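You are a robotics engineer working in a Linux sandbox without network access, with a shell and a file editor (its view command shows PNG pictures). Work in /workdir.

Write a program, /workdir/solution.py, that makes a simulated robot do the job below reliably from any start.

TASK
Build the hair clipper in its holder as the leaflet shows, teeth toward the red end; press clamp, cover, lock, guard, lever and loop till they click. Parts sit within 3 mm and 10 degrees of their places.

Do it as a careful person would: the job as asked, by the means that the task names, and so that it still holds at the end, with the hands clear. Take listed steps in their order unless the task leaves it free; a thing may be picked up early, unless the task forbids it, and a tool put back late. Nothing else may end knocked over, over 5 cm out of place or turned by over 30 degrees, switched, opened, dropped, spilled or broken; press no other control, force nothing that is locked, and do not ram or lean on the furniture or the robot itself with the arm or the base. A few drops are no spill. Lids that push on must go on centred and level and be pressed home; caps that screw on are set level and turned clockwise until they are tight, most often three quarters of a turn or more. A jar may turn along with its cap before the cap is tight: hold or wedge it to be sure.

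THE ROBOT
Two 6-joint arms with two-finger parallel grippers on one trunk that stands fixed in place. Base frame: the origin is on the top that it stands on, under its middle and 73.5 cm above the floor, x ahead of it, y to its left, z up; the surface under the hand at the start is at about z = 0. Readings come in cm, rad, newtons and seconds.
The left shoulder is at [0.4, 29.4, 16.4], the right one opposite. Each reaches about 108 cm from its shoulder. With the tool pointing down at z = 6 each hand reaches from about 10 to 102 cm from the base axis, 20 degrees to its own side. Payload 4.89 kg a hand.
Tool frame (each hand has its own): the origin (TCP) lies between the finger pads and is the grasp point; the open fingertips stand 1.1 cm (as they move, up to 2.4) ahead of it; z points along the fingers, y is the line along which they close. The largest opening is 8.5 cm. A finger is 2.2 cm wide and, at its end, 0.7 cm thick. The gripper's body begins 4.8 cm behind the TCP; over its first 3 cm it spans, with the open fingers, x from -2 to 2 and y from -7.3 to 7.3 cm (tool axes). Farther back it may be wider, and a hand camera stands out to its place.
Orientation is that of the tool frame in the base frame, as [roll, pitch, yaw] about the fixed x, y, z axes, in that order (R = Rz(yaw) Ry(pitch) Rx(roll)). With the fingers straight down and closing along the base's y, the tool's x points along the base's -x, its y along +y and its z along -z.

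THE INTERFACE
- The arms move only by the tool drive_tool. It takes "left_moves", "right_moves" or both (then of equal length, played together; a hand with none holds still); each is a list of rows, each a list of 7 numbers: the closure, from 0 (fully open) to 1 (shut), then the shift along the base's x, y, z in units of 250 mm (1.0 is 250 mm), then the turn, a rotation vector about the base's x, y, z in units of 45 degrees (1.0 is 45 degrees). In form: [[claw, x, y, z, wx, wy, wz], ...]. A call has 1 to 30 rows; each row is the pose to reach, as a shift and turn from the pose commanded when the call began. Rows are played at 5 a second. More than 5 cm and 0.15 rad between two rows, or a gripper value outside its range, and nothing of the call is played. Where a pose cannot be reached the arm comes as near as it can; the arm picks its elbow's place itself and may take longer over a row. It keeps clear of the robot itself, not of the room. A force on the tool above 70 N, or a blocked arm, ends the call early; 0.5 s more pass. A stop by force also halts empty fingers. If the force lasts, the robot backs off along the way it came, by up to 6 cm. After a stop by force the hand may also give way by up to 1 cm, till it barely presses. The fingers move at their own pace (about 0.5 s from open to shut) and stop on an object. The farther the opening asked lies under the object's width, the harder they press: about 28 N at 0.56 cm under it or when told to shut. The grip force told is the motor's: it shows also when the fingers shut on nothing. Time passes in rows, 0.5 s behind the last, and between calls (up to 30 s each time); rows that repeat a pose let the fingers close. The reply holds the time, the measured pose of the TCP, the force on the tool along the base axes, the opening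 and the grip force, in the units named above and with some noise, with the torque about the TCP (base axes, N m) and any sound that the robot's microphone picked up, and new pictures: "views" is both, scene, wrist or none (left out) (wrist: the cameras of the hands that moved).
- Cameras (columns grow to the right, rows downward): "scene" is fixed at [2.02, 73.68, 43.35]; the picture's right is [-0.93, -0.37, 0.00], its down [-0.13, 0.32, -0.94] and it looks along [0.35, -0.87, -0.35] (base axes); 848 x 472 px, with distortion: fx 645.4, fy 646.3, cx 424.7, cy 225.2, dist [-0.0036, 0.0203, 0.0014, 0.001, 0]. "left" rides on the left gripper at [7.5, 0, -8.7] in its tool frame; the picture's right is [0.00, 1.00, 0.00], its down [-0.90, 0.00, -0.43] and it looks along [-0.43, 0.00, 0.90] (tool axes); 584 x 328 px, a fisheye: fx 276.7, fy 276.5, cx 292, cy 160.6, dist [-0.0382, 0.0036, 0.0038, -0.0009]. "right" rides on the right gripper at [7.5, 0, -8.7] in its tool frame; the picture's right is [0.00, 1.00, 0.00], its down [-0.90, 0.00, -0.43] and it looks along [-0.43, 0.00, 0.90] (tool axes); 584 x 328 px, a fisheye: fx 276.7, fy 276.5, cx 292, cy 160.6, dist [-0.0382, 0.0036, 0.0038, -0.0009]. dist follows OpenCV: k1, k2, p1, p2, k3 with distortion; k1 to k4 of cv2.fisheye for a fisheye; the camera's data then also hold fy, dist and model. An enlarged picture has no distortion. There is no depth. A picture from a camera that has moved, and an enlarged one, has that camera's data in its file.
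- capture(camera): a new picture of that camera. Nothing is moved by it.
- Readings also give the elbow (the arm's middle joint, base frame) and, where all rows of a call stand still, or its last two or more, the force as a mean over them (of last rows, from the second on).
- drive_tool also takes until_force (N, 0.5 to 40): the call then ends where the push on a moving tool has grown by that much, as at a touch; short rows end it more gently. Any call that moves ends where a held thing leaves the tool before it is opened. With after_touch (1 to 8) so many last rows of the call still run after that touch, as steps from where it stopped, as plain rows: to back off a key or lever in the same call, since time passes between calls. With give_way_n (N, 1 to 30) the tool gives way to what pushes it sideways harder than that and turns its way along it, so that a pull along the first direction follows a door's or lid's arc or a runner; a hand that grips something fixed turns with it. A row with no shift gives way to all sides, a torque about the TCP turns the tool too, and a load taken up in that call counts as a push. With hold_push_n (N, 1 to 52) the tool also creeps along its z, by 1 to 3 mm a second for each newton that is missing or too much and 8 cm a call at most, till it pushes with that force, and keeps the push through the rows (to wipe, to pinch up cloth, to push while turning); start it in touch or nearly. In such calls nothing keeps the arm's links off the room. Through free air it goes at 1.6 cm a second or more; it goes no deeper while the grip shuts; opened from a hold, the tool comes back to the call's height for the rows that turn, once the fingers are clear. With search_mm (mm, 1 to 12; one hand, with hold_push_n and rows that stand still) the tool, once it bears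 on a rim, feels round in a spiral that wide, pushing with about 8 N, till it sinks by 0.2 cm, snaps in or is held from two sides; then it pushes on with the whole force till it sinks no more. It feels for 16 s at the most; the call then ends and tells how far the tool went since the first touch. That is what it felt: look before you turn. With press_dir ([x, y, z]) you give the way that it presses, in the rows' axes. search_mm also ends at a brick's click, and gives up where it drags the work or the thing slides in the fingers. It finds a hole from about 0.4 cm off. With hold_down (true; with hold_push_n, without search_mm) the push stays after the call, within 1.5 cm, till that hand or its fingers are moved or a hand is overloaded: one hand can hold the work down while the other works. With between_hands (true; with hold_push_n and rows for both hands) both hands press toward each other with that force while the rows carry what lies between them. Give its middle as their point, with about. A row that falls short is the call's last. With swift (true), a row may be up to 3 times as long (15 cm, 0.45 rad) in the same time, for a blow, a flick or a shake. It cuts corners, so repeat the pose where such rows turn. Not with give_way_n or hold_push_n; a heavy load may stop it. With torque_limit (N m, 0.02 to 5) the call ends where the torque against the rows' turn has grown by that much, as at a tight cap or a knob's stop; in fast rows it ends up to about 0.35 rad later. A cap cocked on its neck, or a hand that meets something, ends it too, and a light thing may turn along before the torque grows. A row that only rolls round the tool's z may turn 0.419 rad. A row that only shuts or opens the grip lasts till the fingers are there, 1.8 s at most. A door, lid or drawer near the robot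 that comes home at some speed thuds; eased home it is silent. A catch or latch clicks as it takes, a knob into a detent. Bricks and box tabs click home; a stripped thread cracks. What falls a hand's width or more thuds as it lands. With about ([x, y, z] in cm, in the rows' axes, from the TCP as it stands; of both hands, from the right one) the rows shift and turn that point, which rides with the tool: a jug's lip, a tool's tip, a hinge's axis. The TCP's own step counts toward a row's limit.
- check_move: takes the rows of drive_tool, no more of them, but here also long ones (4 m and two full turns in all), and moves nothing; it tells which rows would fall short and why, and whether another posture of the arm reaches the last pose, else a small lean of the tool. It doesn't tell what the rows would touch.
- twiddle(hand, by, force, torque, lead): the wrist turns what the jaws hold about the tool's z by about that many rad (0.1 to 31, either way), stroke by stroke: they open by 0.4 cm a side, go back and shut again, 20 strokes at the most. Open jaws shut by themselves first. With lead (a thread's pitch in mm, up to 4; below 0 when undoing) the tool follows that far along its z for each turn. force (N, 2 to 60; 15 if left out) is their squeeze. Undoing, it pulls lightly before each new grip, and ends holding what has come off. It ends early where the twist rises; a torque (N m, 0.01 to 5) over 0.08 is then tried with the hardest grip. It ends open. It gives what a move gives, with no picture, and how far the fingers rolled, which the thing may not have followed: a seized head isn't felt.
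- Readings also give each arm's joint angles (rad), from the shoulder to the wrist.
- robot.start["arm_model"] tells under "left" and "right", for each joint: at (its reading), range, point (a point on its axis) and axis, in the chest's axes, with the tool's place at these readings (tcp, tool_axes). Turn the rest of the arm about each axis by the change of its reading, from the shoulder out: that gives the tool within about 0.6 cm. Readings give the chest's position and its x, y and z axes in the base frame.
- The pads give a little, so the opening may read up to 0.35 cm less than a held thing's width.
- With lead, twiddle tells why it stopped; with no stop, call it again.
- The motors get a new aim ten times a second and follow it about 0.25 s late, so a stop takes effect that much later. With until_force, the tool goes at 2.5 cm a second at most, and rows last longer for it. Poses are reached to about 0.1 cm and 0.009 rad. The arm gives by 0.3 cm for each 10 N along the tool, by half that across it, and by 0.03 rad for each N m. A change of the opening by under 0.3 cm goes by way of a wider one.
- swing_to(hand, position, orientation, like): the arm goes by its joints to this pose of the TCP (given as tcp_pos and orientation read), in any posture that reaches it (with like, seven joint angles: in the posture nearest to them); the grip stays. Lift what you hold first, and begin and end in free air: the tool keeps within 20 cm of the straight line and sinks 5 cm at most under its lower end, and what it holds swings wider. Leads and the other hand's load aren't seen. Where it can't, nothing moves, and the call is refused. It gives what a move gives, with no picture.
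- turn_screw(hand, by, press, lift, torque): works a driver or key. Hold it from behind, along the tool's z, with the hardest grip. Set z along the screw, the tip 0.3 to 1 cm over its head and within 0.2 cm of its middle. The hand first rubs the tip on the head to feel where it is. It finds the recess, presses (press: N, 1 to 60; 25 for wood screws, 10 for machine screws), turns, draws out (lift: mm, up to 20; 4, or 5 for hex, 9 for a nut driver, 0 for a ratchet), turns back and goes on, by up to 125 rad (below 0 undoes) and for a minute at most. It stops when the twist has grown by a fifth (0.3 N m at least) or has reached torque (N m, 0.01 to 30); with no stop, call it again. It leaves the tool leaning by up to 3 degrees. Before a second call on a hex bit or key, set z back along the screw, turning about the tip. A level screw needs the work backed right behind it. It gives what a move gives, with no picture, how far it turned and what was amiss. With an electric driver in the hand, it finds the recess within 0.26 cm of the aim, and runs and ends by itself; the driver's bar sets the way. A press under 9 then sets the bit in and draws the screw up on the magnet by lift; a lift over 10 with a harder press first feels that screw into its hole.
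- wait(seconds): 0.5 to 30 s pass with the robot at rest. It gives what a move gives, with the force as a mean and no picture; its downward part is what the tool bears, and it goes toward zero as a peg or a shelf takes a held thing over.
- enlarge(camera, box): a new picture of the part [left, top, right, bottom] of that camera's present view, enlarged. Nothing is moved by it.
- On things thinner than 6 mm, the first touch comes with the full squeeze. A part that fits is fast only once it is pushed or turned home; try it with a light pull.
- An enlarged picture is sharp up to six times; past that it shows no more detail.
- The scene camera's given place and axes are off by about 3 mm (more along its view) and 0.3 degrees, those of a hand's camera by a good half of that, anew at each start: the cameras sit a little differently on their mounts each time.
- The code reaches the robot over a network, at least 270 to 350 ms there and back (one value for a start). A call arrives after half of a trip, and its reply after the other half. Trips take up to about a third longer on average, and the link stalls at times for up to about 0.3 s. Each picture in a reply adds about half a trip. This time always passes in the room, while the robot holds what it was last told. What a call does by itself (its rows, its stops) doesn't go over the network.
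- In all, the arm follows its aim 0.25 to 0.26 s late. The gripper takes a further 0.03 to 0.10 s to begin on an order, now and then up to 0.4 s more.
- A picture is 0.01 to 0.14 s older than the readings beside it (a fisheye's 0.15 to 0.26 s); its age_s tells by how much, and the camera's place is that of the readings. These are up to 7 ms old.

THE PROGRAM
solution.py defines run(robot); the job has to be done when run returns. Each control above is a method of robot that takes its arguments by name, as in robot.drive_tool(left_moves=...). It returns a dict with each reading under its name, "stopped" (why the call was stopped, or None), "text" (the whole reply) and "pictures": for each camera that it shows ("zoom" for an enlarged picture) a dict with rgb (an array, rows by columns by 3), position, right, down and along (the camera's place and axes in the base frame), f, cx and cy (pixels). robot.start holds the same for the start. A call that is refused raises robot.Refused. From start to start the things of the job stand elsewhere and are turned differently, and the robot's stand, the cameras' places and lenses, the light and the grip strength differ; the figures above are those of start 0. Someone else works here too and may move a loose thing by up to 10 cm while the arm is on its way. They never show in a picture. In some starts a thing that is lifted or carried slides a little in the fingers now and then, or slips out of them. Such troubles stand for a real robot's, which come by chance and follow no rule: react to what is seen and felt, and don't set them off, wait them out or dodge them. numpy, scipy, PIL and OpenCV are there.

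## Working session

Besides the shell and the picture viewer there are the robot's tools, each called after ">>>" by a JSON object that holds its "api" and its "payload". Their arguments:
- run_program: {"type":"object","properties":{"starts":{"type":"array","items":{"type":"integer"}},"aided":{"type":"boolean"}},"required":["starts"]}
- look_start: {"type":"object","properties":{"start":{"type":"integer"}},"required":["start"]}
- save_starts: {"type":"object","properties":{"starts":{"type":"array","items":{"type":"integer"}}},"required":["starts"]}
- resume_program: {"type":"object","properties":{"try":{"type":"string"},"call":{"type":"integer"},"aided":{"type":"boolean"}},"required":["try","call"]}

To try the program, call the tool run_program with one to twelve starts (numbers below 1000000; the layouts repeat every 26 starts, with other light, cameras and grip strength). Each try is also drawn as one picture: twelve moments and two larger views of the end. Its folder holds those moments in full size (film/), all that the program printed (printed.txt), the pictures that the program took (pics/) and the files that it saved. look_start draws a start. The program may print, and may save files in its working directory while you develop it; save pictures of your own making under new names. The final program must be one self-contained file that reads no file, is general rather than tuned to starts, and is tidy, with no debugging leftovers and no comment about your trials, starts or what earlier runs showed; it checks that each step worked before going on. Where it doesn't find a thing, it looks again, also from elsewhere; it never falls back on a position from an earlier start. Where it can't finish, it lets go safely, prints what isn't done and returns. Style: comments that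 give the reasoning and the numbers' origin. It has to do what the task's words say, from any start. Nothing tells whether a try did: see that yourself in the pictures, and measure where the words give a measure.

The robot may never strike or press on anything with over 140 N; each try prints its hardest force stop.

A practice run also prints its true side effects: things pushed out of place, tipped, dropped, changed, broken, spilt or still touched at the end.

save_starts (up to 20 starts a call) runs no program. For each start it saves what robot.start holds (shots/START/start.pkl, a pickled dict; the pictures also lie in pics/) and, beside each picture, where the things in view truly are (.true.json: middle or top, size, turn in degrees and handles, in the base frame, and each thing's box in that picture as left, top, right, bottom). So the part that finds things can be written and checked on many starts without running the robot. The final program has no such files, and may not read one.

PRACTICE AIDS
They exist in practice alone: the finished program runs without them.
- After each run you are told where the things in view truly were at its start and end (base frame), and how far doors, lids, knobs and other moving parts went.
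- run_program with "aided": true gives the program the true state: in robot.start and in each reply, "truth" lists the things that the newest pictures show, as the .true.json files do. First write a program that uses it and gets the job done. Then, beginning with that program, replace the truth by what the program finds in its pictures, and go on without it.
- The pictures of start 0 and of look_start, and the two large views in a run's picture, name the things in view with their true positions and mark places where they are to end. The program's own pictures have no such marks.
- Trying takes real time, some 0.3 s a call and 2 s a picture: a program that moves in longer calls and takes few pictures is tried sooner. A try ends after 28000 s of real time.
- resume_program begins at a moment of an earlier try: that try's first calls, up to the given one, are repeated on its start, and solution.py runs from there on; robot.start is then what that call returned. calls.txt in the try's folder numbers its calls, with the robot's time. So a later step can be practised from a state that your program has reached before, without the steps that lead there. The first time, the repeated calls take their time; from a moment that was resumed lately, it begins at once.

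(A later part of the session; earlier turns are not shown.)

```bash
cd /workdir && cat src/00_head.py src/10_geom.py src/20_models.py
```

```text
"""Builds the hair clipper in its holder, in the order of the leaflet.

Lengths are cm, angles degrees unless a name says otherwise. Each thing has a frame of its
own with z up from its foot and x toward the teeth of the finished clipper. The hand's frame
is the tool's turned upright: y along the closing line, z up, the camera on its -x side.
"""
import cv2
import numpy as np
from scipy.spatial.transform import Rotation


# ---------------------------------------------------------------- poses

def pose(x=0.0, y=0.0, z=0.0, yaw=0.0):
    """4x4 pose of an upright thing; cm and degrees."""
    T = np.eye(4)
    c, s = np.cos(np.radians(yaw)), np.sin(np.radians(yaw))
    T[:2, :2] = [[c, -s], [s, c]]
    T[:3, 3] = x, y, z
    return T


def twist(v):
    """4x4 pose from a shift (cm) and a rotation vector (rad)."""
    T = np.eye(4)
    T[:3, :3] = Rotation.from_rotvec(v[3:]).as_matrix()
    T[:3, 3] = v[:3]
    return T


def untwist(T):
    return np.r_[T[:3, 3], Rotation.from_matrix(T[:3, :3]).as_rotvec()]


def inv(T):
    return np.linalg.inv(T)


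def apply(T, points):
    return np.asarray(points, float) @ T[:3, :3].T + T[:3, 3]


def yaw_of(T):
    return np.degrees(np.arctan2(T[1, 0] - T[0, 1], T[0, 0] + T[1, 1]))


def tilt_of(T):
    return np.degrees(np.arccos(np.clip(T[2, 2], -1, 1)))


def wrap(angle, period=360.0):
    return (angle + period / 2) % period - period / 2


def unit(v):
    return v / (np.linalg.norm(v, axis=-1, keepdims=True) + 1e-12)


# ---------------------------------------------------------------- shapes

CREASE, OUTLINE, MARK = 0, 1, 2


class Shape:
    """A thing as the cameras see it: edges to look for, and convex solids that hide them.

    An edge lies between two faces and may be rounded. A CREASE shows whenever one of
    its faces does, an OUTLINE only where the surface turns away, a MARK lies in a face.
    """

    def __init__(self, spacing):
        self.spacing = spacing
        self.edges = []
        self.solids = []
        self.corners = []

    def edge(self, a, b, n1, n2, radius=0.0, kind=CREASE):
        self.edges.append(np.r_[a, b, n1, n2, radius, kind])

    def prism(self, outline, z0, z1, radius=0.0, smooth=False, creases=True, frame=None,
              edges="top side foot", solid=True):
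        """The counter-clockwise outline drawn out from z0 to z1, its edges rounded by radius."""
        M = np.eye(3) if frame is None else np.array(frame, float).T
        P = np.array(outline, float)
        along = unit(np.roll(P, -1, 0) - P)
        out = np.c_[along[:, 1], -along[:, 0]]
        before = np.roll(out, 1, 0)
        core = P - radius * (out + before) / (1 + (out * before).sum(1))[:, None]
        up, kind = M[:, 2], CREASE if creases else OUTLINE
        for i in range(len(P)):
            a, b, n = core[i], core[(i + 1) % len(P)], M @ np.r_[out[i], 0]
            if "top" in edges:
                self.edge(M @ np.r_[a, z1 - radius], M @ np.r_[b, z1 - radius], n, up, radius, kind)
            if "foot" in edges:
                self.edge(M @ np.r_[a, z0 + radius], M @ np.r_[b, z0 + radius], n, -up, radius, kind)
            if "side" in edges:
                self.edge(M @ np.r_[a, z0 + radius], M @ np.r_[a, z1 - radius], n, M @ np.r_[before[i], 0],
                          radius, OUTLINE if smooth else kind)
        if solid:
            normals = np.vstack([np.c_[out, np.zeros(len(P))], [0, 0, 1], [0, 0, -1]])
            self.solids.append((normals @ M.T, np.r_[(out * P).sum(1), z1, -z0] - 0.45 * radius - 0.01))
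            self.corners.append(np.vstack([np.c_[P, np.full(len(P), z)] for z in (z0, z1)]) @ M.T)

    def box(self, x0, x1, y0, y1, z0, z1, radius=0.0, **options):
        (x0, x1), (y0, y1) = sorted((x0, x1)), sorted((y0, y1))
        self.prism([(x0, y0), (x1, y0), (x1, y1), (x0, y1)], z0, z1, radius, **options)

    def rod(self, x, y, r, z0, z1, radius=0.0, **options):
        self.prism(circle(x, y, r), z0, z1, radius, smooth=True, **options)

    def loft(self, rings):
        """A smooth skin over counter-clockwise rings, from the bottom up; only its outline shows."""
        R = np.array(rings, float)
        faces = unit(np.cross(np.roll(R, -1, 1)[:-1] - R[1:], np.roll(R, -1, 1)[1:] - R[:-1]))
        faces = np.concatenate([np.tile([0, 0, -1.0], (1, R.shape[1], 1)), faces,
                                np.tile([0, 0, 1.0], (1, R.shape[1], 1))])
        for k, i in np.ndindex(R.shape[:2]):
            self.edge(R[k, i], R[k, (i + 1) % R.shape[1]], faces[k, i], faces[k + 1, i], kind=OUTLINE)
            if k:
                self.edge(R[k - 1, i], R[k, i], faces[k, i - 1], faces[k, i], kind=OUTLINE)
        self.corners.append(R.reshape(-1, 3))

    def mark(self, points, normal=(0, 0, 1), closed=True):
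        P = np.array(points, float)
        for i in range(len(P) - (not closed)):
            self.edge(P[i], P[(i + 1) % len(P)], normal, normal, 0.0, MARK)

    def hole(self, x, y, r, z, normal=(0, 0, 1)):
        self.mark(np.c_[circle(x, y, r), np.full(20, z)], normal)

    def finish(self, samples=None):
        """Spread points along the edges."""
        E = np.array(self.edges)
        if samples is None:
            count = np.maximum(1, np.round(np.linalg.norm(E[:, 3:6] - E[:, :3], axis=1) / self.spacing)).astype(int)
            samples = np.repeat(np.arange(len(E)), count), np.concatenate([(np.arange(n) + 0.5) / n for n in count])
        self.samples = samples
        E = E[samples[0]]
        self.points = E[:, :3] + (E[:, 3:6] - E[:, :3]) * samples[1][:, None]
        self.tangents = unit(E[:, 3:6] - E[:, :3])
        self.n1, self.n2, self.radius, self.kind = E[:, 6:9], E[:, 9:12], E[:, 12], E[:, 13]
        self.hull = np.vstack(self.corners)
        self.middle = (self.hull.min(0) + self.hull.max(0)) / 2
        self.reach = np.linalg.norm(self.hull - self.middle, axis=1).max()
        grid = self.middle + np.ptp(self.hull, axis=0) * (np.array(list(np.ndindex(11, 11, 5))) - [5, 5, 2]) / [11, 11, 5]
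        self.inner = grid[np.any([(grid @ normals.T < offsets).all(1) for normals, offsets in self.solids], axis=0)]
        return self

    def hides(self, points, eye):
        """Which points (own frame) have one of the solids between them and the eye."""
        ray = eye - points
        start = points + 0.03 * unit(ray)
        hidden = np.zeros(len(points), bool)
        for normals, offsets in self.solids:
            room, speed = offsets - start @ normals.T, ray @ normals.T
            t = room / np.where(np.abs(speed) < 1e-9, 1e-9, speed)
            enter = np.where(speed <= -1e-9, t, 0).max(1)
            leave = np.where(speed > -1e-9, t, 1).min(1)
            hidden |= np.maximum(enter, 0) < leave
        return hidden

    def facing(self, eye):
        """The points as an eye (own frame) sees them on the rounded edges, and which of them face it."""
        view = unit(eye - self.points)
        front1, front2 = (self.n1 * view).sum(1) > 0.02, (self.n2 * view).sum(1) > 0.02
        between = unit(self.n1 + self.n2)
        grazing = unit(np.cross(self.tangents, view))
        grazing *= np.sign((grazing * between).sum(1))[:, None]
        outline = front1 != front2
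        points = self.points + self.radius[:, None] * np.where(outline[:, None], grazing, between)
        return points, outline | (front1 & front2 & (self.kind != OUTLINE))


def circle(x, y, r, n=20):
    a = np.arange(n) * 2 * np.pi / n
    r = r / np.cos(np.pi / n)
    return np.c_[x + r * np.cos(a), y + r * np.sin(a)]


ALONG_X = [(0, 0, 1), (0, -1, 0), (1, 0, 0)]    # outline in (z, -y), drawn out along x
ALONG_Y = [(1, 0, 0), (0, 0, 1), (0, -1, 0)]    # outline in (x, z), drawn out along -y


# ---------------------------------------------------------------- the things
# All sizes were measured on the things themselves, in enlarged pictures from several sides.

# Half of the line where shell and cover meet, outside and inside, and half of the head; (x, y).
RIM = np.array([(-7.06, 0), (-7.01, .91), (-6.77, 1.42), (-6.23, 1.77), (-5.51, 2.0), (-4.5, 2.11), (-3, 2.24),
                (-1.5, 2.27), (0, 2.27), (1, 2.26), (2, 2.18), (3.5, 2.1), (4.5, 2.15), (5.2, 2.2), (5.71, 2.13),
                (5.89, 1.85), (5.87, 0)])
RIM_INSIDE = np.array([(-6.74, 0), (-6.72, .81), (-6.53, 1.22), (-6.08, 1.5), (-5.46, 1.7), (-4.5, 1.8), (-3, 1.93),
                       (-1.5, 1.97), (0, 1.97), (1, 1.96), (2, 1.88), (3.5, 1.79), (4.5, 1.85), (5.2, 1.88),
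                       (5.51, 1.76), (5.64, 1.3), (5.66, 0)])
HEAD = np.array([(5.85, 1.62), (5.96, 2.03), (6.38, 2.23), (7, 2.25), (7.71, 2.21), (8.26, 2.09), (8.59, 1.69),
                 (8.64, 1.0)])
# The shell's ribs as (x0, x1, y0, y1, top); one with y0 > 0 has a twin on the other side.
RIBS = [(-6.34, -6.1, -.7, .7, 1.0), (-3.74, -2.15, 1.35, 1.59, 1.0), (-1.2, -.95, -.8, .8, 1.2),
        (-.29, 0, -.5, .5, .71), (.36, 1.05, .65, .84, .71), (1.3, 1.59, -.5, .5, .71), (2.04, 2.29, -.79, .79, .91),
        (2.95, 4.54, 1.24, 1.65, 1.0), (5.2, 5.44, .7, 1.3, .91), (-5.04, -4.65, 1.56, 1.72, 2.0),
        (5.15, 5.54, 1.66, 1.82, 2.0)]


def mirrored(half):
    return np.vstack([half * [1, -1], half[::-1]])


def holder_shape():
    s = Shape(0.3)
    s.box(-11.48, 11.48, -4.48, 4.48, 0, 1.175, 0.09)
    s.box(-9.18, 8.36, -2.97, 2.97, 1.1, 2.975, 0.09, edges="top side")
    s.box(7.48, 8.28, -1.57, 1.57, 2.9, 3.86, 0.04, edges="top side")
    s.box(-9.08, -8.38, -1.15, 1.15, 2.9, 3.64, 0.04, edges="top side")
    for side in (1, -1):
        for x in (5.6, -2.8):
            s.box(x - 0.67, x + 0.67, side * 2.36, side * 2.95, 2.9, 3.87, 0.04, edges="top side")
        for x in (10.4, -10.4):
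            s.rod(x, side * 3.3, 0.4, 1.15, 1.35, 0.02, edges="top")
    return s.finish()


def rest_shape():
    s = Shape(0.3)
    s.box(-9, 9, -2.2, 2.2, 0, 0.5, 0.08)
    for side in (1, -1):
        s.box(-8.7, 8.7, side * 0.41, side * 0.79, 0.4, 1.4, 0.05, edges="top side")
    return s.finish()


def shell_shape():
    s = Shape(0.15)
    for side in (1, -1):
        outer, inner = RIM * [1, side], RIM_INSIDE * [1, side]
        for line in (outer, inner):
            s.mark(np.c_[line, np.full(len(line), 1.61)], closed=False)
        corners = [0, 1, 3, 5, 8, 11, 13, 15, 16]
        for i, j in zip(corners, corners[1:]):
            s.prism(np.array([outer[i], inner[i], inner[j], outer[j]])[::side], 0.1, 1.57, edges="")
        s.rod(-0.15, side * 1.15, 0.275, 0.4, 1.47, 0.02, edges="top side")
        s.rod(-0.15, side * 1.15, 0.148, 1.47, 2.04, 0.1, creases=False, edges="top side")
        s.rod(7.05, side * 1.1, 0.195, 1.6, 3.49, 0.18, creases=False, edges="top side")
    s.prism(mirrored(HEAD), 0.1, 1.61, 0.05, smooth=True, edges="top")
    s.box(-6.5, 6, -1.8, 1.8, 0, 0.3, edges="")
    for x0, x1, y0, y1, top in RIBS:
        for side in (1, -1)[:1 + (y0 > 0)]:
            s.box(x0, x1, side * y0, side * y1, 0.35, top, 0.04, edges="top")
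    s.box(-8.6, -6.9, -0.67, 0.67, 0.8, 1.16, 0.05, edges="top")
    s.box(3.8, 5.13, -3.67, -2.0, 0.8, 1.16, 0.05, edges="top")
    for x, y in ((-8.0, 0), (4.45, -3.05)):
        s.rod(x, y, 0.195, 1.16, 1.94, 0.18, creases=False, edges="top side")
    return s.finish()


def cover_shape():
    s = Shape(0.15)
    rim = mirrored(RIM[1:-1])
    levels = [(0, 1, 0, 0), (.97, .98, .02, .02), (1.36, .955, .19, .22), (1.69, .87, .53, .46), (1.96, .4, 1.0, .75)]
    s.loft([np.c_[np.interp(rim[:, 0], [-7.2, -4.5, 4.5, 6.1], [tail - 7.2, 0.3 * tail - 4.5, 4.5, 6.1 - front]),
                  rim[:, 1] * width, np.full(len(rim), z)] for z, width, tail, front in levels])
    s.mark([(-3.75, -0.9, 1.99), (2.25, -0.9, 1.99), (2.25, 0.9, 1.99), (-3.75, 0.9, 1.99)])
    s.prism(mirrored(np.array([(-6.85, .85), (-6.1, 1.6), (-4.5, 1.95), (5.7, 1.95)])), 0.05, 1.3, edges="")
    s.box(-6.1, 5.3, -1.5, 1.5, 1.3, 1.75, edges="")
    return s.finish()


def slider_shape():
    s = Shape(0.07)
    s.box(-0.6, 0.6, -0.6, 0.6, 0, 1.0, 0.1)
    s.rod(0, 0, 0.3, 0.95, 1.82, 0.15, edges="top side")
    return s.finish()


def board_shape():
    s = Shape(0.1)
    s.box(-1.3, 1.3, -1.6, 1.6, 0, 0.16, 0.01, edges="top")
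    s.hole(0, 0, 0.38, 0.16)
    for side in (1, -1):
        s.hole(-0.8, side * 1.15, 0.206, 0.16)
    s.box(0.51, 1.24, -1.08, 0.29, 0.16, 1.06, 0.02)
    s.rod(0.885, 0.9, 0.3, 0.16, 0.97, 0.03, edges="top side")
    for x, y in ((-0.95, 0), (-0.95, 0.4), (-0.95, -0.4), (-0.05, 1.02), (-0.05, -1.02)):
        s.box(x - 0.15, x + 0.15, y - 0.08, y + 0.08, 0.16, 0.22, edges="top", solid=False)
    return s.finish()


def motor_shape():
    s = Shape(0.1)
    section = mirrored(np.array([(0, .79), (.44, 1.12), (.9, 1.19), (1.36, 1.12), (1.8, .79)]))
    s.prism(section, -0.91, 1.39, 0.02, smooth=True, frame=ALONG_X)
    s.prism(section, -1.39, -0.91, 0.02, smooth=True, frame=ALONG_X, edges="side foot")
    s.rod(0.88, 0, 0.4, 1.49, 1.79, 0.02, frame=ALONG_X)
    return s.finish()


def battery_shape():
    s = Shape(0.12)
    s.box(-2.39, 2.39, -1.3, 1.3, 0, 1.9, 0.45, creases=False)
    s.box(1.8, 2.4, -0.74, 0.74, 0.5, 1.92, 0.05)
    return s.finish()


def clamp_shape():
    s = Shape(0.1)
    s.box(-0.6, 0.6, -1.575, 1.575, 1.28, 1.62, 0.09)
    for side in (1, -1):
        s.box(-0.6, 0.6, side * 1.26, side * 1.575, 0, 1.35, 0.09, edges="side foot")
    return s.finish()


def pinned_shape(x0, x1, half_width, height, teeth=0.0):
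    """The block and the two plates: a slab with a hole for each of the head's pins."""
    s = Shape(0.1)
    s.box(x0, x1, -half_width, half_width, 0, height, 0.02, edges="top" if teeth else "top side foot")
    for side in (1, -1):
        s.hole(0, side * 1.1, 0.255, height)
    if teeth:
        s.box(x1, x1 + teeth, 0.05 - half_width, half_width - 0.05, 0, height - 0.08, edges="")
    return s.finish()


def lock_shape():
    s = Shape(0.1)
    s.box(-0.7, 0.7, -1.7, 1.7, 0, 0.98, 0.1)
    return s.finish()


def guard_shape():
    s = Shape(0.2)
    s.box(-1.78, 0.2, -2.61, 2.61, 0.62, 0.87, 0.03)
    fin = [(-1.58, .82), (1.11, .09), (1.71, .45), (.8, 1.67), (-.63, 1.67), (-1.58, 1.16)]
    for k in range(-5, 6):
        s.prism(fin, 0.51 * k - 0.077, 0.51 * k + 0.077, frame=ALONG_Y, edges="top foot")
    for side in (1, -1):
        s.box(-1.78, 0.11, side * 2.32, side * 2.61, 0, 0.65, 0.03, edges="side foot")
    return s.finish()


def lever_shape():
    s = Shape(0.1)
    s.rod(0, 0, 0.596, 0, 0.86, 0.09)
    s.hole(0, 0, 0.235, 0.86)
    s.box(-3.3, -0.4, -0.39, 0.195, 0, 0.84, 0.1)
    s.box(-3.4, -2.71, -0.77, 0.2, 0, 1.05, 0.15)
    return s.finish()


def loop_shape():
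    s = Shape(0.1)
    for x, outside, inside in ((0, 0.585, 0.234), (-1.435, 0.99, 0.64)):
        s.rod(x, 0, outside, 0, 0.89, 0.08)
        s.hole(x, 0, inside, 0.89)
    return s.finish()
```

```bash
cd /workdir && cat src/25_parts.py src/30_vision.py
```

```text
SHELL_IN_HOLDER = pose(-1.23, 0, 3.0)


class Part:
    """A part and how it is handled.

    seat: its place in the shell. grip: where the fingertips end on it, and
    what they span there. cross: the same for a second grip, to move it out of a tight spot.
    entry: how far over its seat it first meets anything. drop: how far over its seat it is let go, where the
    fingertips would meet the rim first. fold: in how many turns it looks the same.
    """

    def __init__(self, name, shape, seat, grip, cross, entry, drop=0.0, fold=1, clicks=False, on_rest=False):
        self.name, self.shape, self.seat, self.grip, self.cross = name, shape, seat, grip, cross
        self.entry, self.drop, self.fold, self.clicks, self.on_rest = entry, drop, fold, clicks, on_rest
        self.low, self.high = shape.hull.min(0), shape.hull.max(0)
        self.box = self.low + (self.high - self.low) * np.array(list(np.ndindex(5, 2, 2))) / [4, 1, 1]


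def leaflet_steps():
    """The parts in the leaflet's order."""
    return [
        # Between the holder's side stops and clear of the lever's tab.
        Part("shell", shell_shape(), pose(), (pose(1.2, 0, 0.55), 4.5), (pose(-2, 0, 0.3), 4.5), 0.9),
        # The fingers stand ahead of the board's posts and over the ribs.
        Part("slider", slider_shape(), pose(0.65, 0, 0.38), (pose(0.75, 0, 0.62), 1.2), (pose(0, 0, 0.2), 1.2), 0.35,
             fold=4),
        Part("board", board_shape(), pose(0.65, 0, 1.47), (pose(0, 0, -0.12), 3.2), (pose(0, 0, 0.03, 90), 2.6), 0.75,
             drop=0.27, on_rest=True),
        Part("motor", motor_shape(), pose(3.75, 0, 0.38), (pose(0, 0, 0.7), 2.38), (pose(0.2, 0, 0.3, 90), 3.18), 0.7,
             drop=0.53),
        Part("battery", battery_shape(), pose(-3.65, 0, 0.38), (pose(0.3, 0, 1.05), 2.6), (pose(0, 0, 0.3, 90), 4.8),
             0.9, drop=0.2),
        Part("clamp", clamp_shape(), pose(3.75, 0, 1.0), (pose(0, 0, 0.85), 3.15), (pose(0, 0, 0.5, 90), 1.2), 1.2,
             fold=2, clicks=True),
        Part("cover", cover_shape(), pose(0, 0, 1.6), (pose(-0.5, 0, 0.3), 4.55), (pose(-2, 0, 0.2), 4.55), 1.0,
             clicks=True),
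        Part("block", pinned_shape(-0.9, 1.6, 1.7, 0.9), pose(7.05, 0, 1.6), (pose(0.35, 0, 0.2), 3.4),
             (pose(0.35, 0, 0.15, 90), 2.5), 1.9),
        Part("gold plate", pinned_shape(-0.8, 2.3, 2.0, 0.24, 0.5), pose(7.05, 0, 2.5), (pose(0.6, 0, -0.2), 4.0),
             (pose(1.0, 0, 0.03, 90), 3.6), 1.0, on_rest=True),
        Part("steel plate", pinned_shape(-1.0, 2.7, 2.3, 0.3, 0.5), pose(7.05, 0, 2.75), (pose(0.7, 0, -0.2), 4.6),
             (pose(1.1, 0, 0.03, 90), 4.2), 0.75, on_rest=True),
        Part("lock", lock_shape(), pose(7.05, 0, 3.05), (pose(0.25, 0, 0.25), 3.4), (pose(0, 0, 0.15, 90), 1.4), 0.45,
             fold=2, clicks=True),
        Part("guard", guard_shape(), pose(9.74, 0, 2.43), (pose(-0.6, 0, 0.15), 5.28), (pose(0, 0, 0.2, 90), 3.5), 0.65,
             clicks=True),
        # Held by its ends: no finger fits between it and the cover.
        Part("lever", lever_shape(), pose(4.45, -3.05, 1.16), (pose(-1.4, -0.55, 0.2, 90), 4.0),
             (pose(-1.6, -0.1, 0.15), 0.6), 0.8, clicks=True),
        # Held by the large ring: beside the small one the fingers would meet the shell.
        Part("loop", loop_shape(), pose(-8.0, 0, 1.16), (pose(-1.435, 0, 0.15), 1.98), (pose(-0.92, 0, 0.15, 90), 3.0),
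             0.8, clicks=True),
    ]


def hand_shape(width):
    """The fingers and their links, as far as they hide things from the hand's camera."""
    s, tip = Shape(1.0), -tip_depth(width)
    for side in (1, -1):
        s.box(-1.2, 1.2, side * (width / 2 - 0.02), side * (width / 2 + 0.85), tip - 0.05, tip + 4)
        s.box(-0.9, 0.9, side * width / 2, side * (width / 2 + 1.5), tip + 1.2, tip + 4, edges="")
        s.box(-2.0, 2.0, side * (width / 2 - 0.1), side * (width / 2 + 3.6), tip + 3.6, 8, edges="")
    s.box(-2.0, 2.0, -7, 7, 4.6, 8, edges="")
    return s.finish()


# ---------------------------------------------------------------- seeing

class View:
    """A picture and the pose of its camera (x right, y down, z along)."""

    def __init__(self, picture, camera):
        self.rgb = np.ascontiguousarray(picture["rgb"])
        self.camera = camera
        self.size = np.array(self.rgb.shape[1::-1])
        self.focal = np.array([picture["f"], picture.get("fy", picture["f"])], float)
        self.centre = np.array([picture["cx"], picture["cy"]], float)
        self.fisheye = np.array(picture["dist"][:4], float) if picture.get("model") == "fisheye" else None
        self.smooth = cv2.GaussianBlur(self.rgb.astype(np.float32), (0, 0), 0.9)

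    def project(self, points):
        P = (np.asarray(points, float) - self.camera[:3, 3]) @ self.camera[:3, :3]
        if self.fisheye is None:
            return self.centre + self.focal * P[..., :2] / np.maximum(P[..., 2:], 1e-3)
        radius = np.linalg.norm(P[..., :2], axis=-1, keepdims=True) + 1e-12
        angle = np.arctan2(radius, P[..., 2:])
        return self.centre + self.focal * P[..., :2] / radius * self.bent(angle)

    def bent(self, angle):
        return angle * np.polyval(np.r_[self.fisheye[::-1], 1], angle ** 2)

    def meet(self, pixels, z):
        """Where the rays of these pixels meet the level z."""
        q = (np.asarray(pixels, float) - self.centre) / self.focal
        if self.fisheye is not None:
            radius = np.linalg.norm(q, axis=-1, keepdims=True) + 1e-12
            angles = np.linspace(0, 1.45, 200)
            q = q / radius * np.tan(np.interp(radius, self.bent(angles), angles))
        ray = np.concatenate([q, np.ones_like(q[..., :1])], -1) @ self.camera[:3, :3].T
        return self.camera[:3, 3] + ray * (z - self.camera[2, 3]) / ray[..., 2:]

    def scale(self, point):
        """Pixels per cm at this point."""
        return np.linalg.norm(self.project(point + 0.01 * self.camera[:3, 1]) - self.project(point)) * 100

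    def inside(self, pixels, margin=3):
        return ((pixels >= margin) & (pixels < self.size - margin - 1)).all(-1)

    def sample(self, pixels):
        Q = np.asarray(pixels, np.float32)
        return cv2.remap(self.smooth, Q[..., 0], Q[..., 1], cv2.INTER_LINEAR, borderMode=cv2.BORDER_REPLICATE)

    def edges_of(self, shape, T, hiders=()):
        """The shape's edge points in sight (own frame), their pixels, and the edges' normals in the picture."""
        eye = apply(inv(T), self.camera[:3, 3])
        points, facing = shape.facing(eye)
        seen = np.flatnonzero(facing)
        seen = seen[~shape.hides(points[seen], eye)]
        for other, place in hiders:
            back = inv(place)
            seen = seen[~other.hides(apply(back @ T, points[seen]), apply(back, self.camera[:3, 3]))]
        pixels = self.project(apply(T, points[seen]))
        along = self.project(apply(T, points[seen] + 0.01 * shape.tangents[seen])) - pixels
        return points[seen], pixels, unit(np.c_[-along[:, 1], along[:, 0]])

    def nearest_edges(self, pixels, normals, reach):
        """For each pixel: how far along its normal the likeliest edge lies, and how clear that is (0 to 1)."""
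        steps = np.arange(-np.ceil(reach) - 1, np.ceil(reach) + 1.01, 0.5)
        line = pixels[:, None] + normals[:, None] * steps[:, None]
        along = np.c_[normals[:, 1], -normals[:, 0]][:, None]
        before, middle, after = (self.sample(line + d * along) for d in (-1.5, 0, 1.5))
        profile = (before + middle + after) / 3
        across = np.linalg.norm(profile[:, 2:] - profile[:, :-2], axis=2)
        # A true edge changes across the line and not along it.
        clear = np.maximum(0, across - 0.5 * np.linalg.norm(after - before, axis=2)[:, 1:-1])[:, 1:-1]
        peak = (across[:, 1:-1] >= across[:, :-2]) & (across[:, 1:-1] > across[:, 2:])
        merit = peak * clear ** 0.7 * np.exp(-(steps[2:-2] / reach) ** 2)
        rows, best = np.arange(len(pixels)), merit.argmax(1)
        a, b, c = (across[rows, best + k] for k in range(3))
        offset = steps[best + 2] + 0.25 * np.clip((a - c) / np.minimum(a - 2 * b + c, -1e-6), -1, 1)
        strength = (clear * peak)[rows, best] ** 2
        return offset, strength / (strength + FAINT ** 2)


FAINT = 4.0         # grey levels per pixel: an edge this faint counts half; the cameras' grain stays under it
EDGE_ERROR = 0.06   # cm: what one edge point is worth, given that its neighbours share the model's error


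def matches(view, shape, T, reach, hiders):
    """Edge points (own frame), where the picture has them, their normals and weights; reach in cm."""
    points, pixels, normals = view.edges_of(shape, T, hiders)
    keep = view.inside(pixels)
    points, pixels, normals = points[keep], pixels[keep], normals[keep]
    if not len(points):
        return points, pixels, normals, np.zeros(0)
    offset, weight = view.nearest_edges(pixels, normals, max(2.0, reach * view.scale(apply(T, points.mean(0)))))
    return points, pixels + normals * offset[:, None], normals, weight


def settle(misfit, weight, v, spread, tolerance):
    """Robust Gauss-Newton steps on misfit(v) (cm), with v held near zero by its spread."""
    free = np.flatnonzero(spread)
    for _ in range(4):
        r = misfit(v)
        J = np.array([(misfit(v + 1e-4 * np.eye(len(v))[k]) - r) / 1e-4 for k in free]).T
        w = weight / (1 + (r / tolerance) ** 2) / EDGE_ERROR ** 2
        v = v.copy()
        v[free] -= np.linalg.solve(J.T @ (J * w[:, None]) + np.diag(spread[free] ** -2.0),
                                   J.T @ (w * r) + v[free] / spread[free] ** 2)
    return v


def fit(view, shape, start, spread, hiders=(), about=None, reaches=(0.2, 0.12, 0.07, 0.05)):
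    """Lays the shape's edges on the picture's. spread: how far it may shift (cm) and turn (rad) in the frame
    about. Gives the pose and the share of the edges that were found there."""
    about = start if about is None else about
    spread, rest, v = np.array(spread, float), inv(about) @ start, np.zeros(6)
    for reach in reaches:
        T = about @ twist(v) @ rest
        points, pixels, normals, weight = matches(view, shape, T, reach, hiders)
        if len(points) < 8:
            return start, 0.0
        scale = view.scale(apply(T, points.mean(0)))

        def misfit(u):
            return ((view.project(apply(about @ twist(u) @ rest, points)) - pixels) * normals).sum(1) / scale
        v = settle(misfit, weight, v, spread, max(0.3 * reach, 0.6 / scale))
    return about @ twist(v) @ rest, float(np.mean(weight * np.exp(-(misfit(v) / max(0.035, 1 / scale)) ** 2)))


def scan(view, shape, poses, radius, grain, hiders=(), keep=3):
    """Tries each pose at every level shift up to radius, in steps of grain (cm); gives the best (merit, pose)."""
    middle = apply(poses[0], shape.middle)
    shrink = min(1.0, 1 / (grain * view.scale(middle)))
    span = int(np.ceil(radius * view.scale(middle) * shrink))
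    small = cv2.GaussianBlur(cv2.resize(view.rgb, None, fx=shrink, fy=shrink, interpolation=cv2.INTER_AREA)
                             .astype(np.float32), (0, 0), 0.6)
    gy, gx = np.gradient(small, axis=(0, 1))
    ways = np.arange(12) * np.pi / 12
    power = np.array([((gx * np.cos(a) + gy * np.sin(a)) ** 2).sum(2) for a in ways])
    maps = (power - np.roll(power, 6, 0)) / (power + np.roll(power, 6, 0) + (1.5 * FAINT) ** 2)
    pad = 2 * span + 1
    maps = np.pad(np.maximum(maps, -0.2).astype(np.float32), ((0, 0), (pad, pad), (pad, pad)))
    windows = np.lib.stride_tricks.sliding_window_view(maps, (pad, pad), (1, 2))
    found = []
    for T in poses:
        _, pixels, normals = view.edges_of(shape, T, hiders)
        if len(pixels) < 8:
            continue
        every = 1 + len(pixels) // 250
        corner = np.round((pixels[::every] + 0.5) * shrink - 0.5).astype(int) + pad - span
        corner = np.clip(corner, 0, np.array(windows.shape[2:0:-1]) - 1)
        way = np.round(np.arctan2(normals[::every, 1], normals[::every, 0]) * 12 / np.pi).astype(int) % 12
        merit = windows[way, corner[:, 1], corner[:, 0]].mean(0)
        row, column = np.unravel_index(merit.argmax(), merit.shape)
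        middle = apply(T, shape.middle)
        shift = view.meet(view.project(middle) + np.array([column - span, row - span]) / shrink, middle[2]) - middle
        found.append((float(merit.max()), pose(*shift) @ T))
    best = []
    for merit, T in sorted(found, key=lambda f: -f[0]):
        if len(best) < keep and all(apart(shape, T, other) > 4 * grain for _, other in best):
            best.append((merit, T))
    return best


def apart(shape, A, B):
    """How far the shape's farthest point moves between two poses."""
    return np.linalg.norm(apply(A, shape.hull) - apply(B, shape.hull), axis=1).max()


def place_of(view, shape, near, radius, turns, hiders=()):
    """The upright shape's best fit within radius of the pose near, turned about its middle by one of the turns."""
    grain, own = max(0.06, shape.reach / 30), pose(*shape.middle[:2])
    fits = []
    for _, T in scan(view, shape, [near @ own @ pose(yaw=a) @ inv(own) for a in turns], radius, grain, hiders):
        if grain > 0.1:
            closer = [T @ own @ pose(yaw=a) @ inv(own) for a in np.arange(-3, 3.1, 0.75)]
            T = scan(view, shape, closer, 2 * grain, 0.08, hiders, 1)[0][1]
        fits.append(fit(view, shape, T, [0.3, 0.3, 0, 0, 0, 0.1], hiders))
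    return max(fits, key=lambda f: f[1], default=(near, 0.0))
```

```bash
cd /workdir && cat src/40_arm.py src/50_room.py
```

```text
# ---------------------------------------------------------------- one arm

UPRIGHT = np.diag([-1.0, 1, -1, 1])     # between the tool's frame and the hand's
CAMERA_LEAN = np.radians(25.42)
CAMERA = np.array([[0, np.cos(CAMERA_LEAN), np.sin(CAMERA_LEAN), -7.5], [1, 0, 0, 0],
                   [0, np.sin(CAMERA_LEAN), -np.cos(CAMERA_LEAN), 8.73], [0, 0, 0, 1]])     # as built, hand's frame
OPEN = 8.5
WRIST_OFFSET = 13.4     # the tool stands this far beside the plane of the arm (arm_model)
HAND_BALLS = 14
WRIST_RANGE = 172.0     # the last joint's range is 175 degrees


def tip_depth(width):
    """How far the fingertips lie under the TCP: each rides on a 5.75 cm link, 1.1 cm deep when open."""
    return np.sqrt(5.749 ** 2 - (width / 2 - 0.55) ** 2) - 3.3


class Stopped(Exception):
    """A move through what should have been free air did not get to its end."""


class Arm:
    """Moves one hand and takes its camera's pictures."""

    def __init__(self, robot, name):
        self.robot, self.name = robot, name
        self.side = 1 if name == "left" else -1
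        self.base = np.array(robot.start["arm_model"][name]["point"][0][:2], float)
        self.heard = ""
        self.read(robot.start)
        self.aim = self.pose.copy()
        self.opening = OPEN
        self.lens = robot.start["pictures"][name]
        # The pictures' places differ from the tool's readings by a constant shift; the readings are used.
        self.shift = np.array(self.lens["position"]) - (self.pose @ CAMERA)[:3, 3]
        self.mount = np.eye(4)      # how the camera really sits, from where it should

    def read(self, reply):
        self.reply = reply
        self.heard += " ".join(line for line in reply["text"].splitlines() if line.startswith("heard"))
        tool = np.eye(4)
        tool[:3, :3] = Rotation.from_euler("xyz", reply[self.name + "_orientation"]).as_matrix()
        tool[:3, 3] = reply[self.name + "_tcp_pos"]
        self.pose = tool @ UPRIGHT
        self.width = reply[self.name + "_width"]
        self.force = np.array(reply.get(self.name + "_mean force", reply[self.name + "_wrist_force"]), float)
        self.joints = np.array(reply[self.name + "_joint angles"], float)

    def heading(self, T):
        """The way that the arm's plane points when the hand is at T."""
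        dx, dy = T[:2, 3] - self.base
        return np.degrees(np.arctan2(dy, dx) + self.side * np.arcsin(min(1, WRIST_OFFSET / np.hypot(dx, dy))))

    def wrist(self, T):
        return wrap(yaw_of(T) - self.heading(T))

    def balls(self, T, opening):
        """Hand and arm at T as balls (x, y, z, radius), the hand's first; None where the arm can't reach."""
        hand = [(0, 0, z, 4.3) for z in (9, 13, 17, 21, 25)] + [(-8.2, 0, 9.5, 3.3)]
        for side in (1, -1):
            hand += [(0, side * (opening / 2 + 0.3), z, 1.2) for z in (-1.2, 0.5)]
            hand += [(0, side * (opening / 2 + 1.5), 2.8, 2.0), (0, side * (4.2 + 0.12 * opening), 6.2, 2.3)]
        hand = np.array(hand, float)
        hand[:, :3] = apply(T, hand[:, :3])
        # Link lengths are those of arm_model: 24.2 and 10 to the wrist, forearm 39.2, upper arm 42.5.
        head = apply(T, [0, 0, 24.2])
        plane = pose(*self.base, 16.4, self.heading(pose(*head)))
        x, _, z = apply(inv(plane), head) - [10, 0, 0]
        span = np.hypot(x, z)
        if not 15 < span < 80.5:
            return None
        rise = np.arctan2(z, x) + np.arccos((span ** 2 + 42.5 ** 2 - 39.2 ** 2) / (2 * span * 42.5))
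        ex, ez, y = 42.5 * np.cos(rise), 42.5 * np.sin(rise), -self.side * WRIST_OFFSET
        joints = np.array([(x + 10, y, z, 4.5), (x, y, z, 5), (x, 0, z, 4.5), (ex, 0, ez, 5.5), (ex, y, ez, 6.5),
                           (0, y, 0, 6.5), (0, 0, 0, 7), (0, 0, -14, 7)])
        links = np.vstack([np.linspace(a, b, 2 + int(np.linalg.norm(b - a) / 5)) for a, b in zip(joints, joints[1:])])
        links[:, :3] = apply(plane, links[:, :3])
        return np.vstack([hand, links])

    def line(self, A, B, step=4.0):
        """Poses from A to B, eased at both ends; the wrist turns the way that its stops allow."""
        leans = [untwist(pose(yaw=-yaw_of(T)) @ T)[3:] for T in (A, B)]

        def at(f):
            T = pose(*(A[:3, 3] + f * (B[:3, 3] - A[:3, 3])))
            yaw = self.heading(T) + self.wrist(A) + f * (self.wrist(B) - self.wrist(A))
            return T @ pose(yaw=yaw) @ twist(np.r_[0, 0, 0, leans[0] + f * (leans[1] - leans[0])])
        marks = np.linspace(0, 1, 25)
        gaps = np.array([untwist(inv(at(a)) @ at(b)) for a, b in zip(marks, marks[1:])])
        # A row may be 5 cm and 0.15 rad long.
        cost = np.r_[0, np.cumsum(np.maximum(np.linalg.norm(gaps[:, :3], axis=1) / step,
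                                             np.linalg.norm(gaps[:, 3:], axis=1) / 0.13) + 1e-9)]
        pace = np.ones(int(np.ceil(cost[-1])))
        if len(pace) > 1:
            pace = np.r_[0.4, pace, 0.4]
        return [at(f) for f in np.interp(np.cumsum(pace) / pace.sum() * cost[-1], cost, marks)]

    def rows(self, poses):
        return [[float(x) for x in (1 - self.opening / OPEN, *(T[:3, 3] - self.aim[:3, 3]) / 25,
                                    *untwist(T @ inv(self.aim))[3:] / (np.pi / 4))] for T in poses]

    def play(self, poses, **options):
        """Drives through the poses; gives why that was stopped, or None."""
        for first in range(0, len(poses), 30):
            part = poses[first:first + 30]
            self.read(self.robot.drive_tool(**{self.name + "_moves": self.rows(part)}, **options))
            self.aim = part[-1]
            if self.reply["stopped"]:
                self.aim = self.pose.copy()
                return self.reply["stopped"]
        return None

    def go(self, *goals, step=4.0):
        """Through free air by way of these poses."""
        poses = [self.aim]
        for goal in goals:
            poses += self.line(poses[-1], goal, step)
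        why = self.play(poses[1:] + poses[-1:])
        if why or np.linalg.norm(self.pose[:3, 3] - goals[-1][:3, 3]) > 1.0:
            self.aim = self.pose.copy()
            raise Stopped(f"the {self.name} hand did not get where it should: {why}")

    def trim(self, goal, tolerance=0.04, tries=8):
        """The joints stick and land up to 0.1 cm off, but the readings are exact: correct until they agree."""
        for _ in range(tries):
            error = goal[:3, 3] - self.pose[:3, 3]
            if np.linalg.norm(error[:2]) < tolerance and abs(error[2]) < 2 * tolerance:
                return
            aim = self.aim.copy()
            aim[:3, 3] += 0.8 * error
            self.play([aim])

    def fingers(self, opening):
        self.opening = float(np.clip(opening, 0, OPEN))
        self.play([self.aim] * 2)

    def can_reach(self, goal):
        rows = self.rows(self.line(self.aim, goal))
        return "fall short" not in self.robot.check_move(**{self.name + "_moves": rows})["text"]

    def advance(self, way, force, step=0.15):
        """Moves by way (base axes) until the push has grown by force; tells whether it has. The stop comes
        0.25 s late, which with rows of 0.15 cm is 0.19 cm or 6 N."""
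        count = int(np.ceil(np.linalg.norm(way) / step))
        return self.play([pose(*(np.array(way) * k / count)) @ self.aim for k in range(1, count + 1)],
                         until_force=force) is not None

    def hider(self):
        return hand_shape(self.width), self.pose

    def view_of(self, picture):
        camera = np.eye(4)
        U, _, V = np.linalg.svd(np.c_[picture["right"], picture["down"], picture["along"]])
        camera[:3, :3], camera[:3, 3] = U @ V, np.array(picture["position"]) - self.shift
        return View(picture, camera @ self.mount)

    def look(self):
        return self.view_of(self.robot.capture(camera=self.name)["pictures"][self.name])

    def look_at(self, point, radius):
        """An enlarged picture of what lies within radius of the point."""
        whole = View(self.lens, self.pose @ CAMERA @ self.mount)
        half = np.clip(radius * whole.scale(point), 45, whole.size[1] / 2)
        middle = np.clip(whole.project(point), half, whole.size - half)
        box = [int(x) for x in np.r_[middle - half, middle + half]]
        return self.view_of(self.robot.enlarge(camera=self.name, box=box)["pictures"]["zoom"])


# ---------------------------------------------------------------- keeping clear

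LEAFLET_SECTION = [(-9.65, 0), (9.65, 0), (5.65, 26.5)]     # its stand from the side, (y, z)
LEAFLET_HALF_WIDTH = 21.0
PEDESTAL = np.array([(0, 0, z, 5.0) for z in (2, 6, 10, 14)] + [(-1, 0, z, 3.0) for z in range(18, 60, 5)])
BUILT_HEIGHT = 7.2      # of the holder with the whole clipper in it
CARRY_HEIGHT = 8.5      # of the lowest thing that moves with the hand


def gap_between(balls, others):
    return (np.linalg.norm(balls[:, None, :3] - others[:, :3], axis=2) - balls[:, 3:] - others[:, 3]).min()


def gap_to(balls, T, ends, section):
    """Least gap from balls to a counter-clockwise convex section (y, z), drawn out along x between the ends."""
    p = apply(inv(T), balls[:, :3])
    side = np.roll(section, -1, 0) - np.array(section)
    q = p[:, None, 1:] - section
    foot = np.clip((q * side).sum(2) / (side ** 2).sum(1), 0, 1)[..., None] * side
    across = np.linalg.norm(q - foot, axis=2).min(1)
    across[(side[:, 0] * q[..., 1] > side[:, 1] * q[..., 0]).all(1)] *= -1
    along = np.maximum(ends[0] - p[:, 0], p[:, 0] - ends[1])
    distance = np.where((across > 0) & (along > 0), np.hypot(across, along), np.maximum(across, along))
    return (distance - balls[:, 3]).min()


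def gap_to_box(balls, T, low, high):
    return gap_to(balls, T, (low[0], high[0]),
                  [(low[1], low[2]), (high[1], low[2]), (high[1], high[2]), (low[1], high[2])])


class Room:
    """What a moving arm has to keep clear of; the robot itself guards only against its own body."""

    def __init__(self, arms):
        self.arms = arms
        self.leaflets = []
        # Walls stand just beyond the table's right and front edges; until seen, they are taken to be near.
        self.right, self.front = arms[1].base[1] - 8, 68.0

    def rest_pose(self, arm):
        """High up and turned inward, which swings the shoulder's motor back and out of the other hand's way."""
        return pose(*arm.base, 0, -arm.side * 45) @ pose(26, -arm.side * WRIST_OFFSET, 67)

    def clearance(self, arm, T, opening, load=None, other_at=None):
        """The room to spare (cm) with the hand at T and the other at rest; below zero it must not go there."""
        balls = arm.balls(T, opening)
        if balls is None or abs(arm.wrist(T)) > WRIST_RANGE:
            return -10.0
        hand, own = balls[:HAND_BALLS], balls[-12:]
        if load is not None:
            balls = np.vstack([balls, np.c_[apply(T, load), np.full(len(load), 0.5)]])
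        other = self.arms[arm is self.arms[0]]
        others = other.balls(self.rest_pose(other) if other_at is None else other_at, OPEN)
        # The margins toward the robot's own parts are those at which check_move begins to object.
        gaps = [gap_between(balls, others) - 2.0, gap_between(balls, PEDESTAL), gap_between(hand, own) - 2.0,
                (hand[:6, 2] - hand[:6, 3]).min() - 1.5, (balls[:-4, 1] - balls[:-4, 3]).min() - (self.right - 2),
                self.front + 2 - (balls[:, 0] + balls[:, 3]).max()]
        gaps += [gap_to(balls, leaflet, (-LEAFLET_HALF_WIDTH, LEAFLET_HALF_WIDTH), LEAFLET_SECTION) - 0.7
                 for leaflet in self.leaflets]
        return min(gaps)

    def route(self, arm, goal, load=None):
        """Poses that lead to the goal: back along the fingers, across over everything low, and in again."""
        start, other = arm.aim, self.arms[arm is self.arms[0]]
        lowest = np.vstack([[(x, y, -2.5) for x in (-1.1, 1.1) for y in (-5, 5)]] + ([] if load is None else [load]))

        def backed_off(T, height):
            return T @ pose(z=max(0, height - apply(T, lowest)[:, 2].min()) / T[2, 2])

        def spare(T):
            return self.clearance(arm, T, arm.opening, load, other.aim)

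        def passable(stops):
            return all(spare(T) >= need for A, B in zip(stops, stops[1:]) for T in arm.line(A, B, 3.0))
        need = min(1.0, spare(start) - 0.3, spare(goal) - 0.3)
        if np.linalg.norm(np.cross(goal[:3, 3] - start[:3, 3], goal[:3, 2])) < 1.0 and \
                np.linalg.norm(untwist(inv(start) @ goal)[3:]) < 0.2:
            return [goal]
        ways = []
        for height in (CARRY_HEIGHT, 15, 30):
            A, B = backed_off(start, height), backed_off(goal, height)
            ways.append([start, A, B, goal])
            for x, y, wrist in np.ndindex(3, 5, 2):
                via = pose(20 + 10 * x, 12 * y - 24, min(A[2, 3], B[2, 3]))
                ways.append([start, A, via @ pose(yaw=arm.heading(via) + arm.wrist((A, B)[wrist])), B, goal])
        ways.sort(key=lambda way: len(way) + sum(np.linalg.norm((A - B)[:3, 3]) for A, B in zip(way, way[1:])))
        for way in ways:
            if passable(way):
                return way[1:]
        raise Stopped(f"the {arm.name} hand has no free way")
```

```bash
cd /workdir && cat src/55_find.py src/60_holds.py
```

```text
# ---------------------------------------------------------------- finding things on the table

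TABLE_BACK = -4.0       # the robot stands at the table's back edge
LEFT_END = 62.0         # of the part of the table that is searched


def log_colours(view, points):
    """The logarithm of the colour at each of a two-dimensional array of points, and which of them are in sight."""
    pixels = view.project(points)
    return np.log(view.sample(pixels) + 8), view.inside(pixels)


def find_leaflets(views):
    """The poses of the leaflets on their stands, by the rim of the bright paper against the dark table."""
    slope = unit(np.r_[0, np.subtract(LEAFLET_SECTION[2], LEAFLET_SECTION[0])])
    foot = np.r_[0, LEAFLET_SECTION[0][0], 0.3]
    rim = [(foot + [x, 0, 0], -slope) for x in np.linspace(-19, 19, 14)]
    # From outside the stand's foot plate ends the bright patch, from inside the sloping sheet does.
    rim += [(foot + [side * LEAFLET_HALF_WIDTH, 0, 0] + way * d, np.array([side, 0, 0]))
            for side in (1, -1) for way in (slope, np.array([0, 1, 0])) for d in (2, 4, 6, 8)]
    points, outward = np.array(rim).transpose(1, 0, 2)

    def merits(places, offset):
        turns = Rotation.from_euler("z", places[:, 2:], degrees=True).as_matrix()
        merit = 0
        for view in views:
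            (inner, seen), (outer, also) = (log_colours(view, np.einsum("nij,kj->nki", turns, points + d * outward)
                                                        + (places * [1, 1, 0])[:, None]) for d in (-offset, offset))
            merit = merit + (np.clip((inner - outer).min(2) / 0.4, -1, 1) * (seen & also)).mean(1)
        return merit / len(views)
    places = np.mgrid[40:72:1.5, -40:95:1.5, -105:-74:3.0].reshape(3, -1).T      # a leaflet faces the robot
    merit, found = merits(places, 1.3), []
    while len(found) < 2 and merit.max() > 0.2:
        near = places[merit.argmax()] + np.mgrid[-1.8:1.9:0.3, -1.8:1.9:0.3, -4:4.1:0.8].reshape(3, -1).T
        x, y, yaw = near[(merits(near, 0.4) + merits(near, 0.8)).argmax()]
        found.append(pose(x, y, 0, yaw))
        merit[np.abs(places[:, 1] - y) < 2 * LEAFLET_HALF_WIDTH] = 0
    return found


def find_right_edge(view, base):
    """Where the table ends beyond the arm's base: the first line along which its colour steps."""
    ys = np.arange(base[1] - 6.5, base[1] - 28, -0.25)
    colours, _ = log_colours(view, np.array([[(x, y, 0) for x in np.arange(18, 50.0)] for y in ys]))
    steps = np.median(np.linalg.norm(colours[4:] - colours[:-4], axis=2), axis=1)
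    return ys[2 + np.argmax(steps > min(0.1, 0.5 * steps.max()))]


def find_holder(views, shape):
    """The holder is the one wooden thing that is over 6 cm wide."""
    grid = np.mgrid[12:50:0.25, -40:40:0.25, 2:3].reshape(3, 152, 320).transpose(1, 2, 0)
    found = []
    for view in views:
        colours, seen = log_colours(view, grid)
        warmth = colours[..., 0] - colours[..., 2]
        wood = ((warmth > np.median(warmth) + 0.25) & seen).astype(np.uint8)
        wood = cv2.morphologyEx(cv2.morphologyEx(wood, cv2.MORPH_CLOSE, np.ones((3, 3))), cv2.MORPH_OPEN,
                                cv2.getStructuringElement(cv2.MORPH_ELLIPSE, (25, 25)))
        count, labels = cv2.connectedComponents(wood)
        for label in range(1, count):
            T, quality = place_of(view, shape, pose(*grid[labels == label].mean(0)[:2]), 3, np.arange(0, 360, 2.0))
            ends = [T, T @ pose(yaw=180)]
            tops = [apply(end, [(x, y, 3.86) for x in (7.3, 7.9, 8.5) for y in (-0.8, 0, 0.8)]) for end in ends]
            colours, _ = log_colours(view, np.array(tops))
            found.append((quality, ends[(colours[..., 0] - colours[..., 1]).max(1).argmax()]))
    quality, T = max(found, key=lambda f: f[0], default=(0, None))
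    return T if quality > 0.2 else None


def free_table(view, room, balls, solids):
    """Which pixels show the table or what lies loose on it. balls: the arms. solids: (corners, pose)."""
    pixels = np.dstack(np.meshgrid(*(np.arange(n) for n in view.size)))
    x, y, _ = view.meet(pixels, 0).transpose(2, 0, 1)
    free = ((x > TABLE_BACK) & (x < room.front) & (y > room.right + 1) & (y < LEFT_END + 4)).astype(np.uint8)
    cube = np.array(list(np.ndindex(3, 3, 3))) - 1.0
    hulls = [ball[:3] + ball[3] * unit(cube) for ball in balls] + [apply(T, corners) for corners, T in solids]
    for hull in hulls:
        if ((hull - view.camera[:3, 3]) @ view.camera[:3, 2]).min() > 1:
            cv2.fillConvexPoly(free, cv2.convexHull(view.project(hull).astype(np.int32)), 0)
    return cv2.erode(free, np.ones((9, 9))) > 0


def spots(view, free):
    """What stands out from the table by its sharp edges, as (middle, length, width), and the table's colour."""
    colours = np.log(view.smooth + 8)
    slope = np.linalg.norm(np.concatenate(np.gradient(colours, axis=(0, 1)), axis=2), axis=2)
    edges = ((slope > max(0.05, 4 * np.median(slope[free]))) & free).astype(np.uint8)
    edges = cv2.morphologyEx(edges, cv2.MORPH_CLOSE, np.ones((5, 5)))
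    found = []
    for outline in cv2.findContours(edges, cv2.RETR_EXTERNAL, cv2.CHAIN_APPROX_SIMPLE)[0]:
        middle, size, _ = cv2.minAreaRect(view.meet(outline[:, 0], 0.8)[:, :2].astype(np.float32))
        if min(size) > 0.8:
            found.append((np.array(middle), max(size), min(size)))
    return found, np.median(colours[free], axis=0)


def tone_of(view, shape, T, table):
    """The thing's colour against the table's, which takes out the light's: as brightness, redness and blueness."""
    red, green, blue = log_colours(view, apply(T, shape.inner)[None])[0][0].mean(0) - table
    return np.array([green, red - green, blue - green])


# ---------------------------------------------------------------- choosing a hold

SPARE_OPENING = 1.2     # the fingers come down this much wider than the part
LOOK_HEIGHT = 10.0      # over the grip: from there the camera has the part near the middle of its picture


class Hold:
    """A way to take a part. turn: by how much it is taken as turned, where that looks the same. Only the
    part's own grip, upright, is direct: with any other it is first moved to a better spot."""

    def __init__(self, part, arm, turn, crosswise, flip, lean):
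        self.part, self.arm, self.turn, self.lean = part, arm, pose(yaw=turn), lean
        tips, self.width = part.cross if crosswise else part.grip
        self.tips = tips @ pose(yaw=flip)
        self.key = (arm.name, crosswise, (turn + flip) % 360, lean)
        self.direct = not crosswise and not lean
        # Unflipped, the camera looks from the tail, with most of the shell in sight.
        self.cost = (flip > 0) if self.direct else 20 + crosswise + abs(lean) / 5

    def grip(self, place):
        """The hand in the frame of the part at place, with the fingertips' lower corners clear of the table."""
        lean = np.radians(self.lean)
        lift = max(0, 0.03 + 1.1 * abs(np.sin(lean)) - place[2, 3] - self.tips[2, 3])
        return self.tips @ twist([0, 0, lift, 0, lean, 0]) @ pose(z=tip_depth(self.width))

    def hand(self, place):
        return place @ self.turn @ self.grip(place)


def holds_of(part, arms):
    return [Hold(part, arm, 360 * k // part.fold, crosswise, flip, lean)
            for arm in arms for k in range(part.fold) for crosswise in (False, True) for flip in (0, 180)
            for lean in (0, 15, -15, 30, -30, 45, -45)]


def trouble_with(hold, place, room, boxes, seat):
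    """What counts against a hold, from 0 up; infinite where the arm can't do it. boxes: what stands around."""
    arm, hand, opening = hold.arm, hold.hand(place), hold.width + SPARE_OPENING
    spare = min(room.clearance(arm, hand @ pose(z=z), opening) for z in (0, 5, LOOK_HEIGHT))
    if hold.direct:
        spare = min(spare, room.clearance(arm, seat @ hold.grip(place), opening))
    balls = arm.balls(hand, opening)
    if spare < 0:
        return np.inf
    crowded = min((gap_to_box(balls[:HAND_BALLS], *box) for box in boxes), default=1.0)
    return 2 * max(0, 2 - spare) + 60 * max(0, 0.3 - crowded)


def best_hold(holds, place, room, boxes, seat, arm_at_work):
    best, least = None, np.inf
    for cost, _, hold in sorted((hold.cost + 2 * (hold.arm is not arm_at_work), k, hold) for k, hold in enumerate(holds)):
        if cost < least:
            cost += trouble_with(hold, place, room, boxes, seat)
            if cost < least:
                best, least = hold, cost
    return best
```

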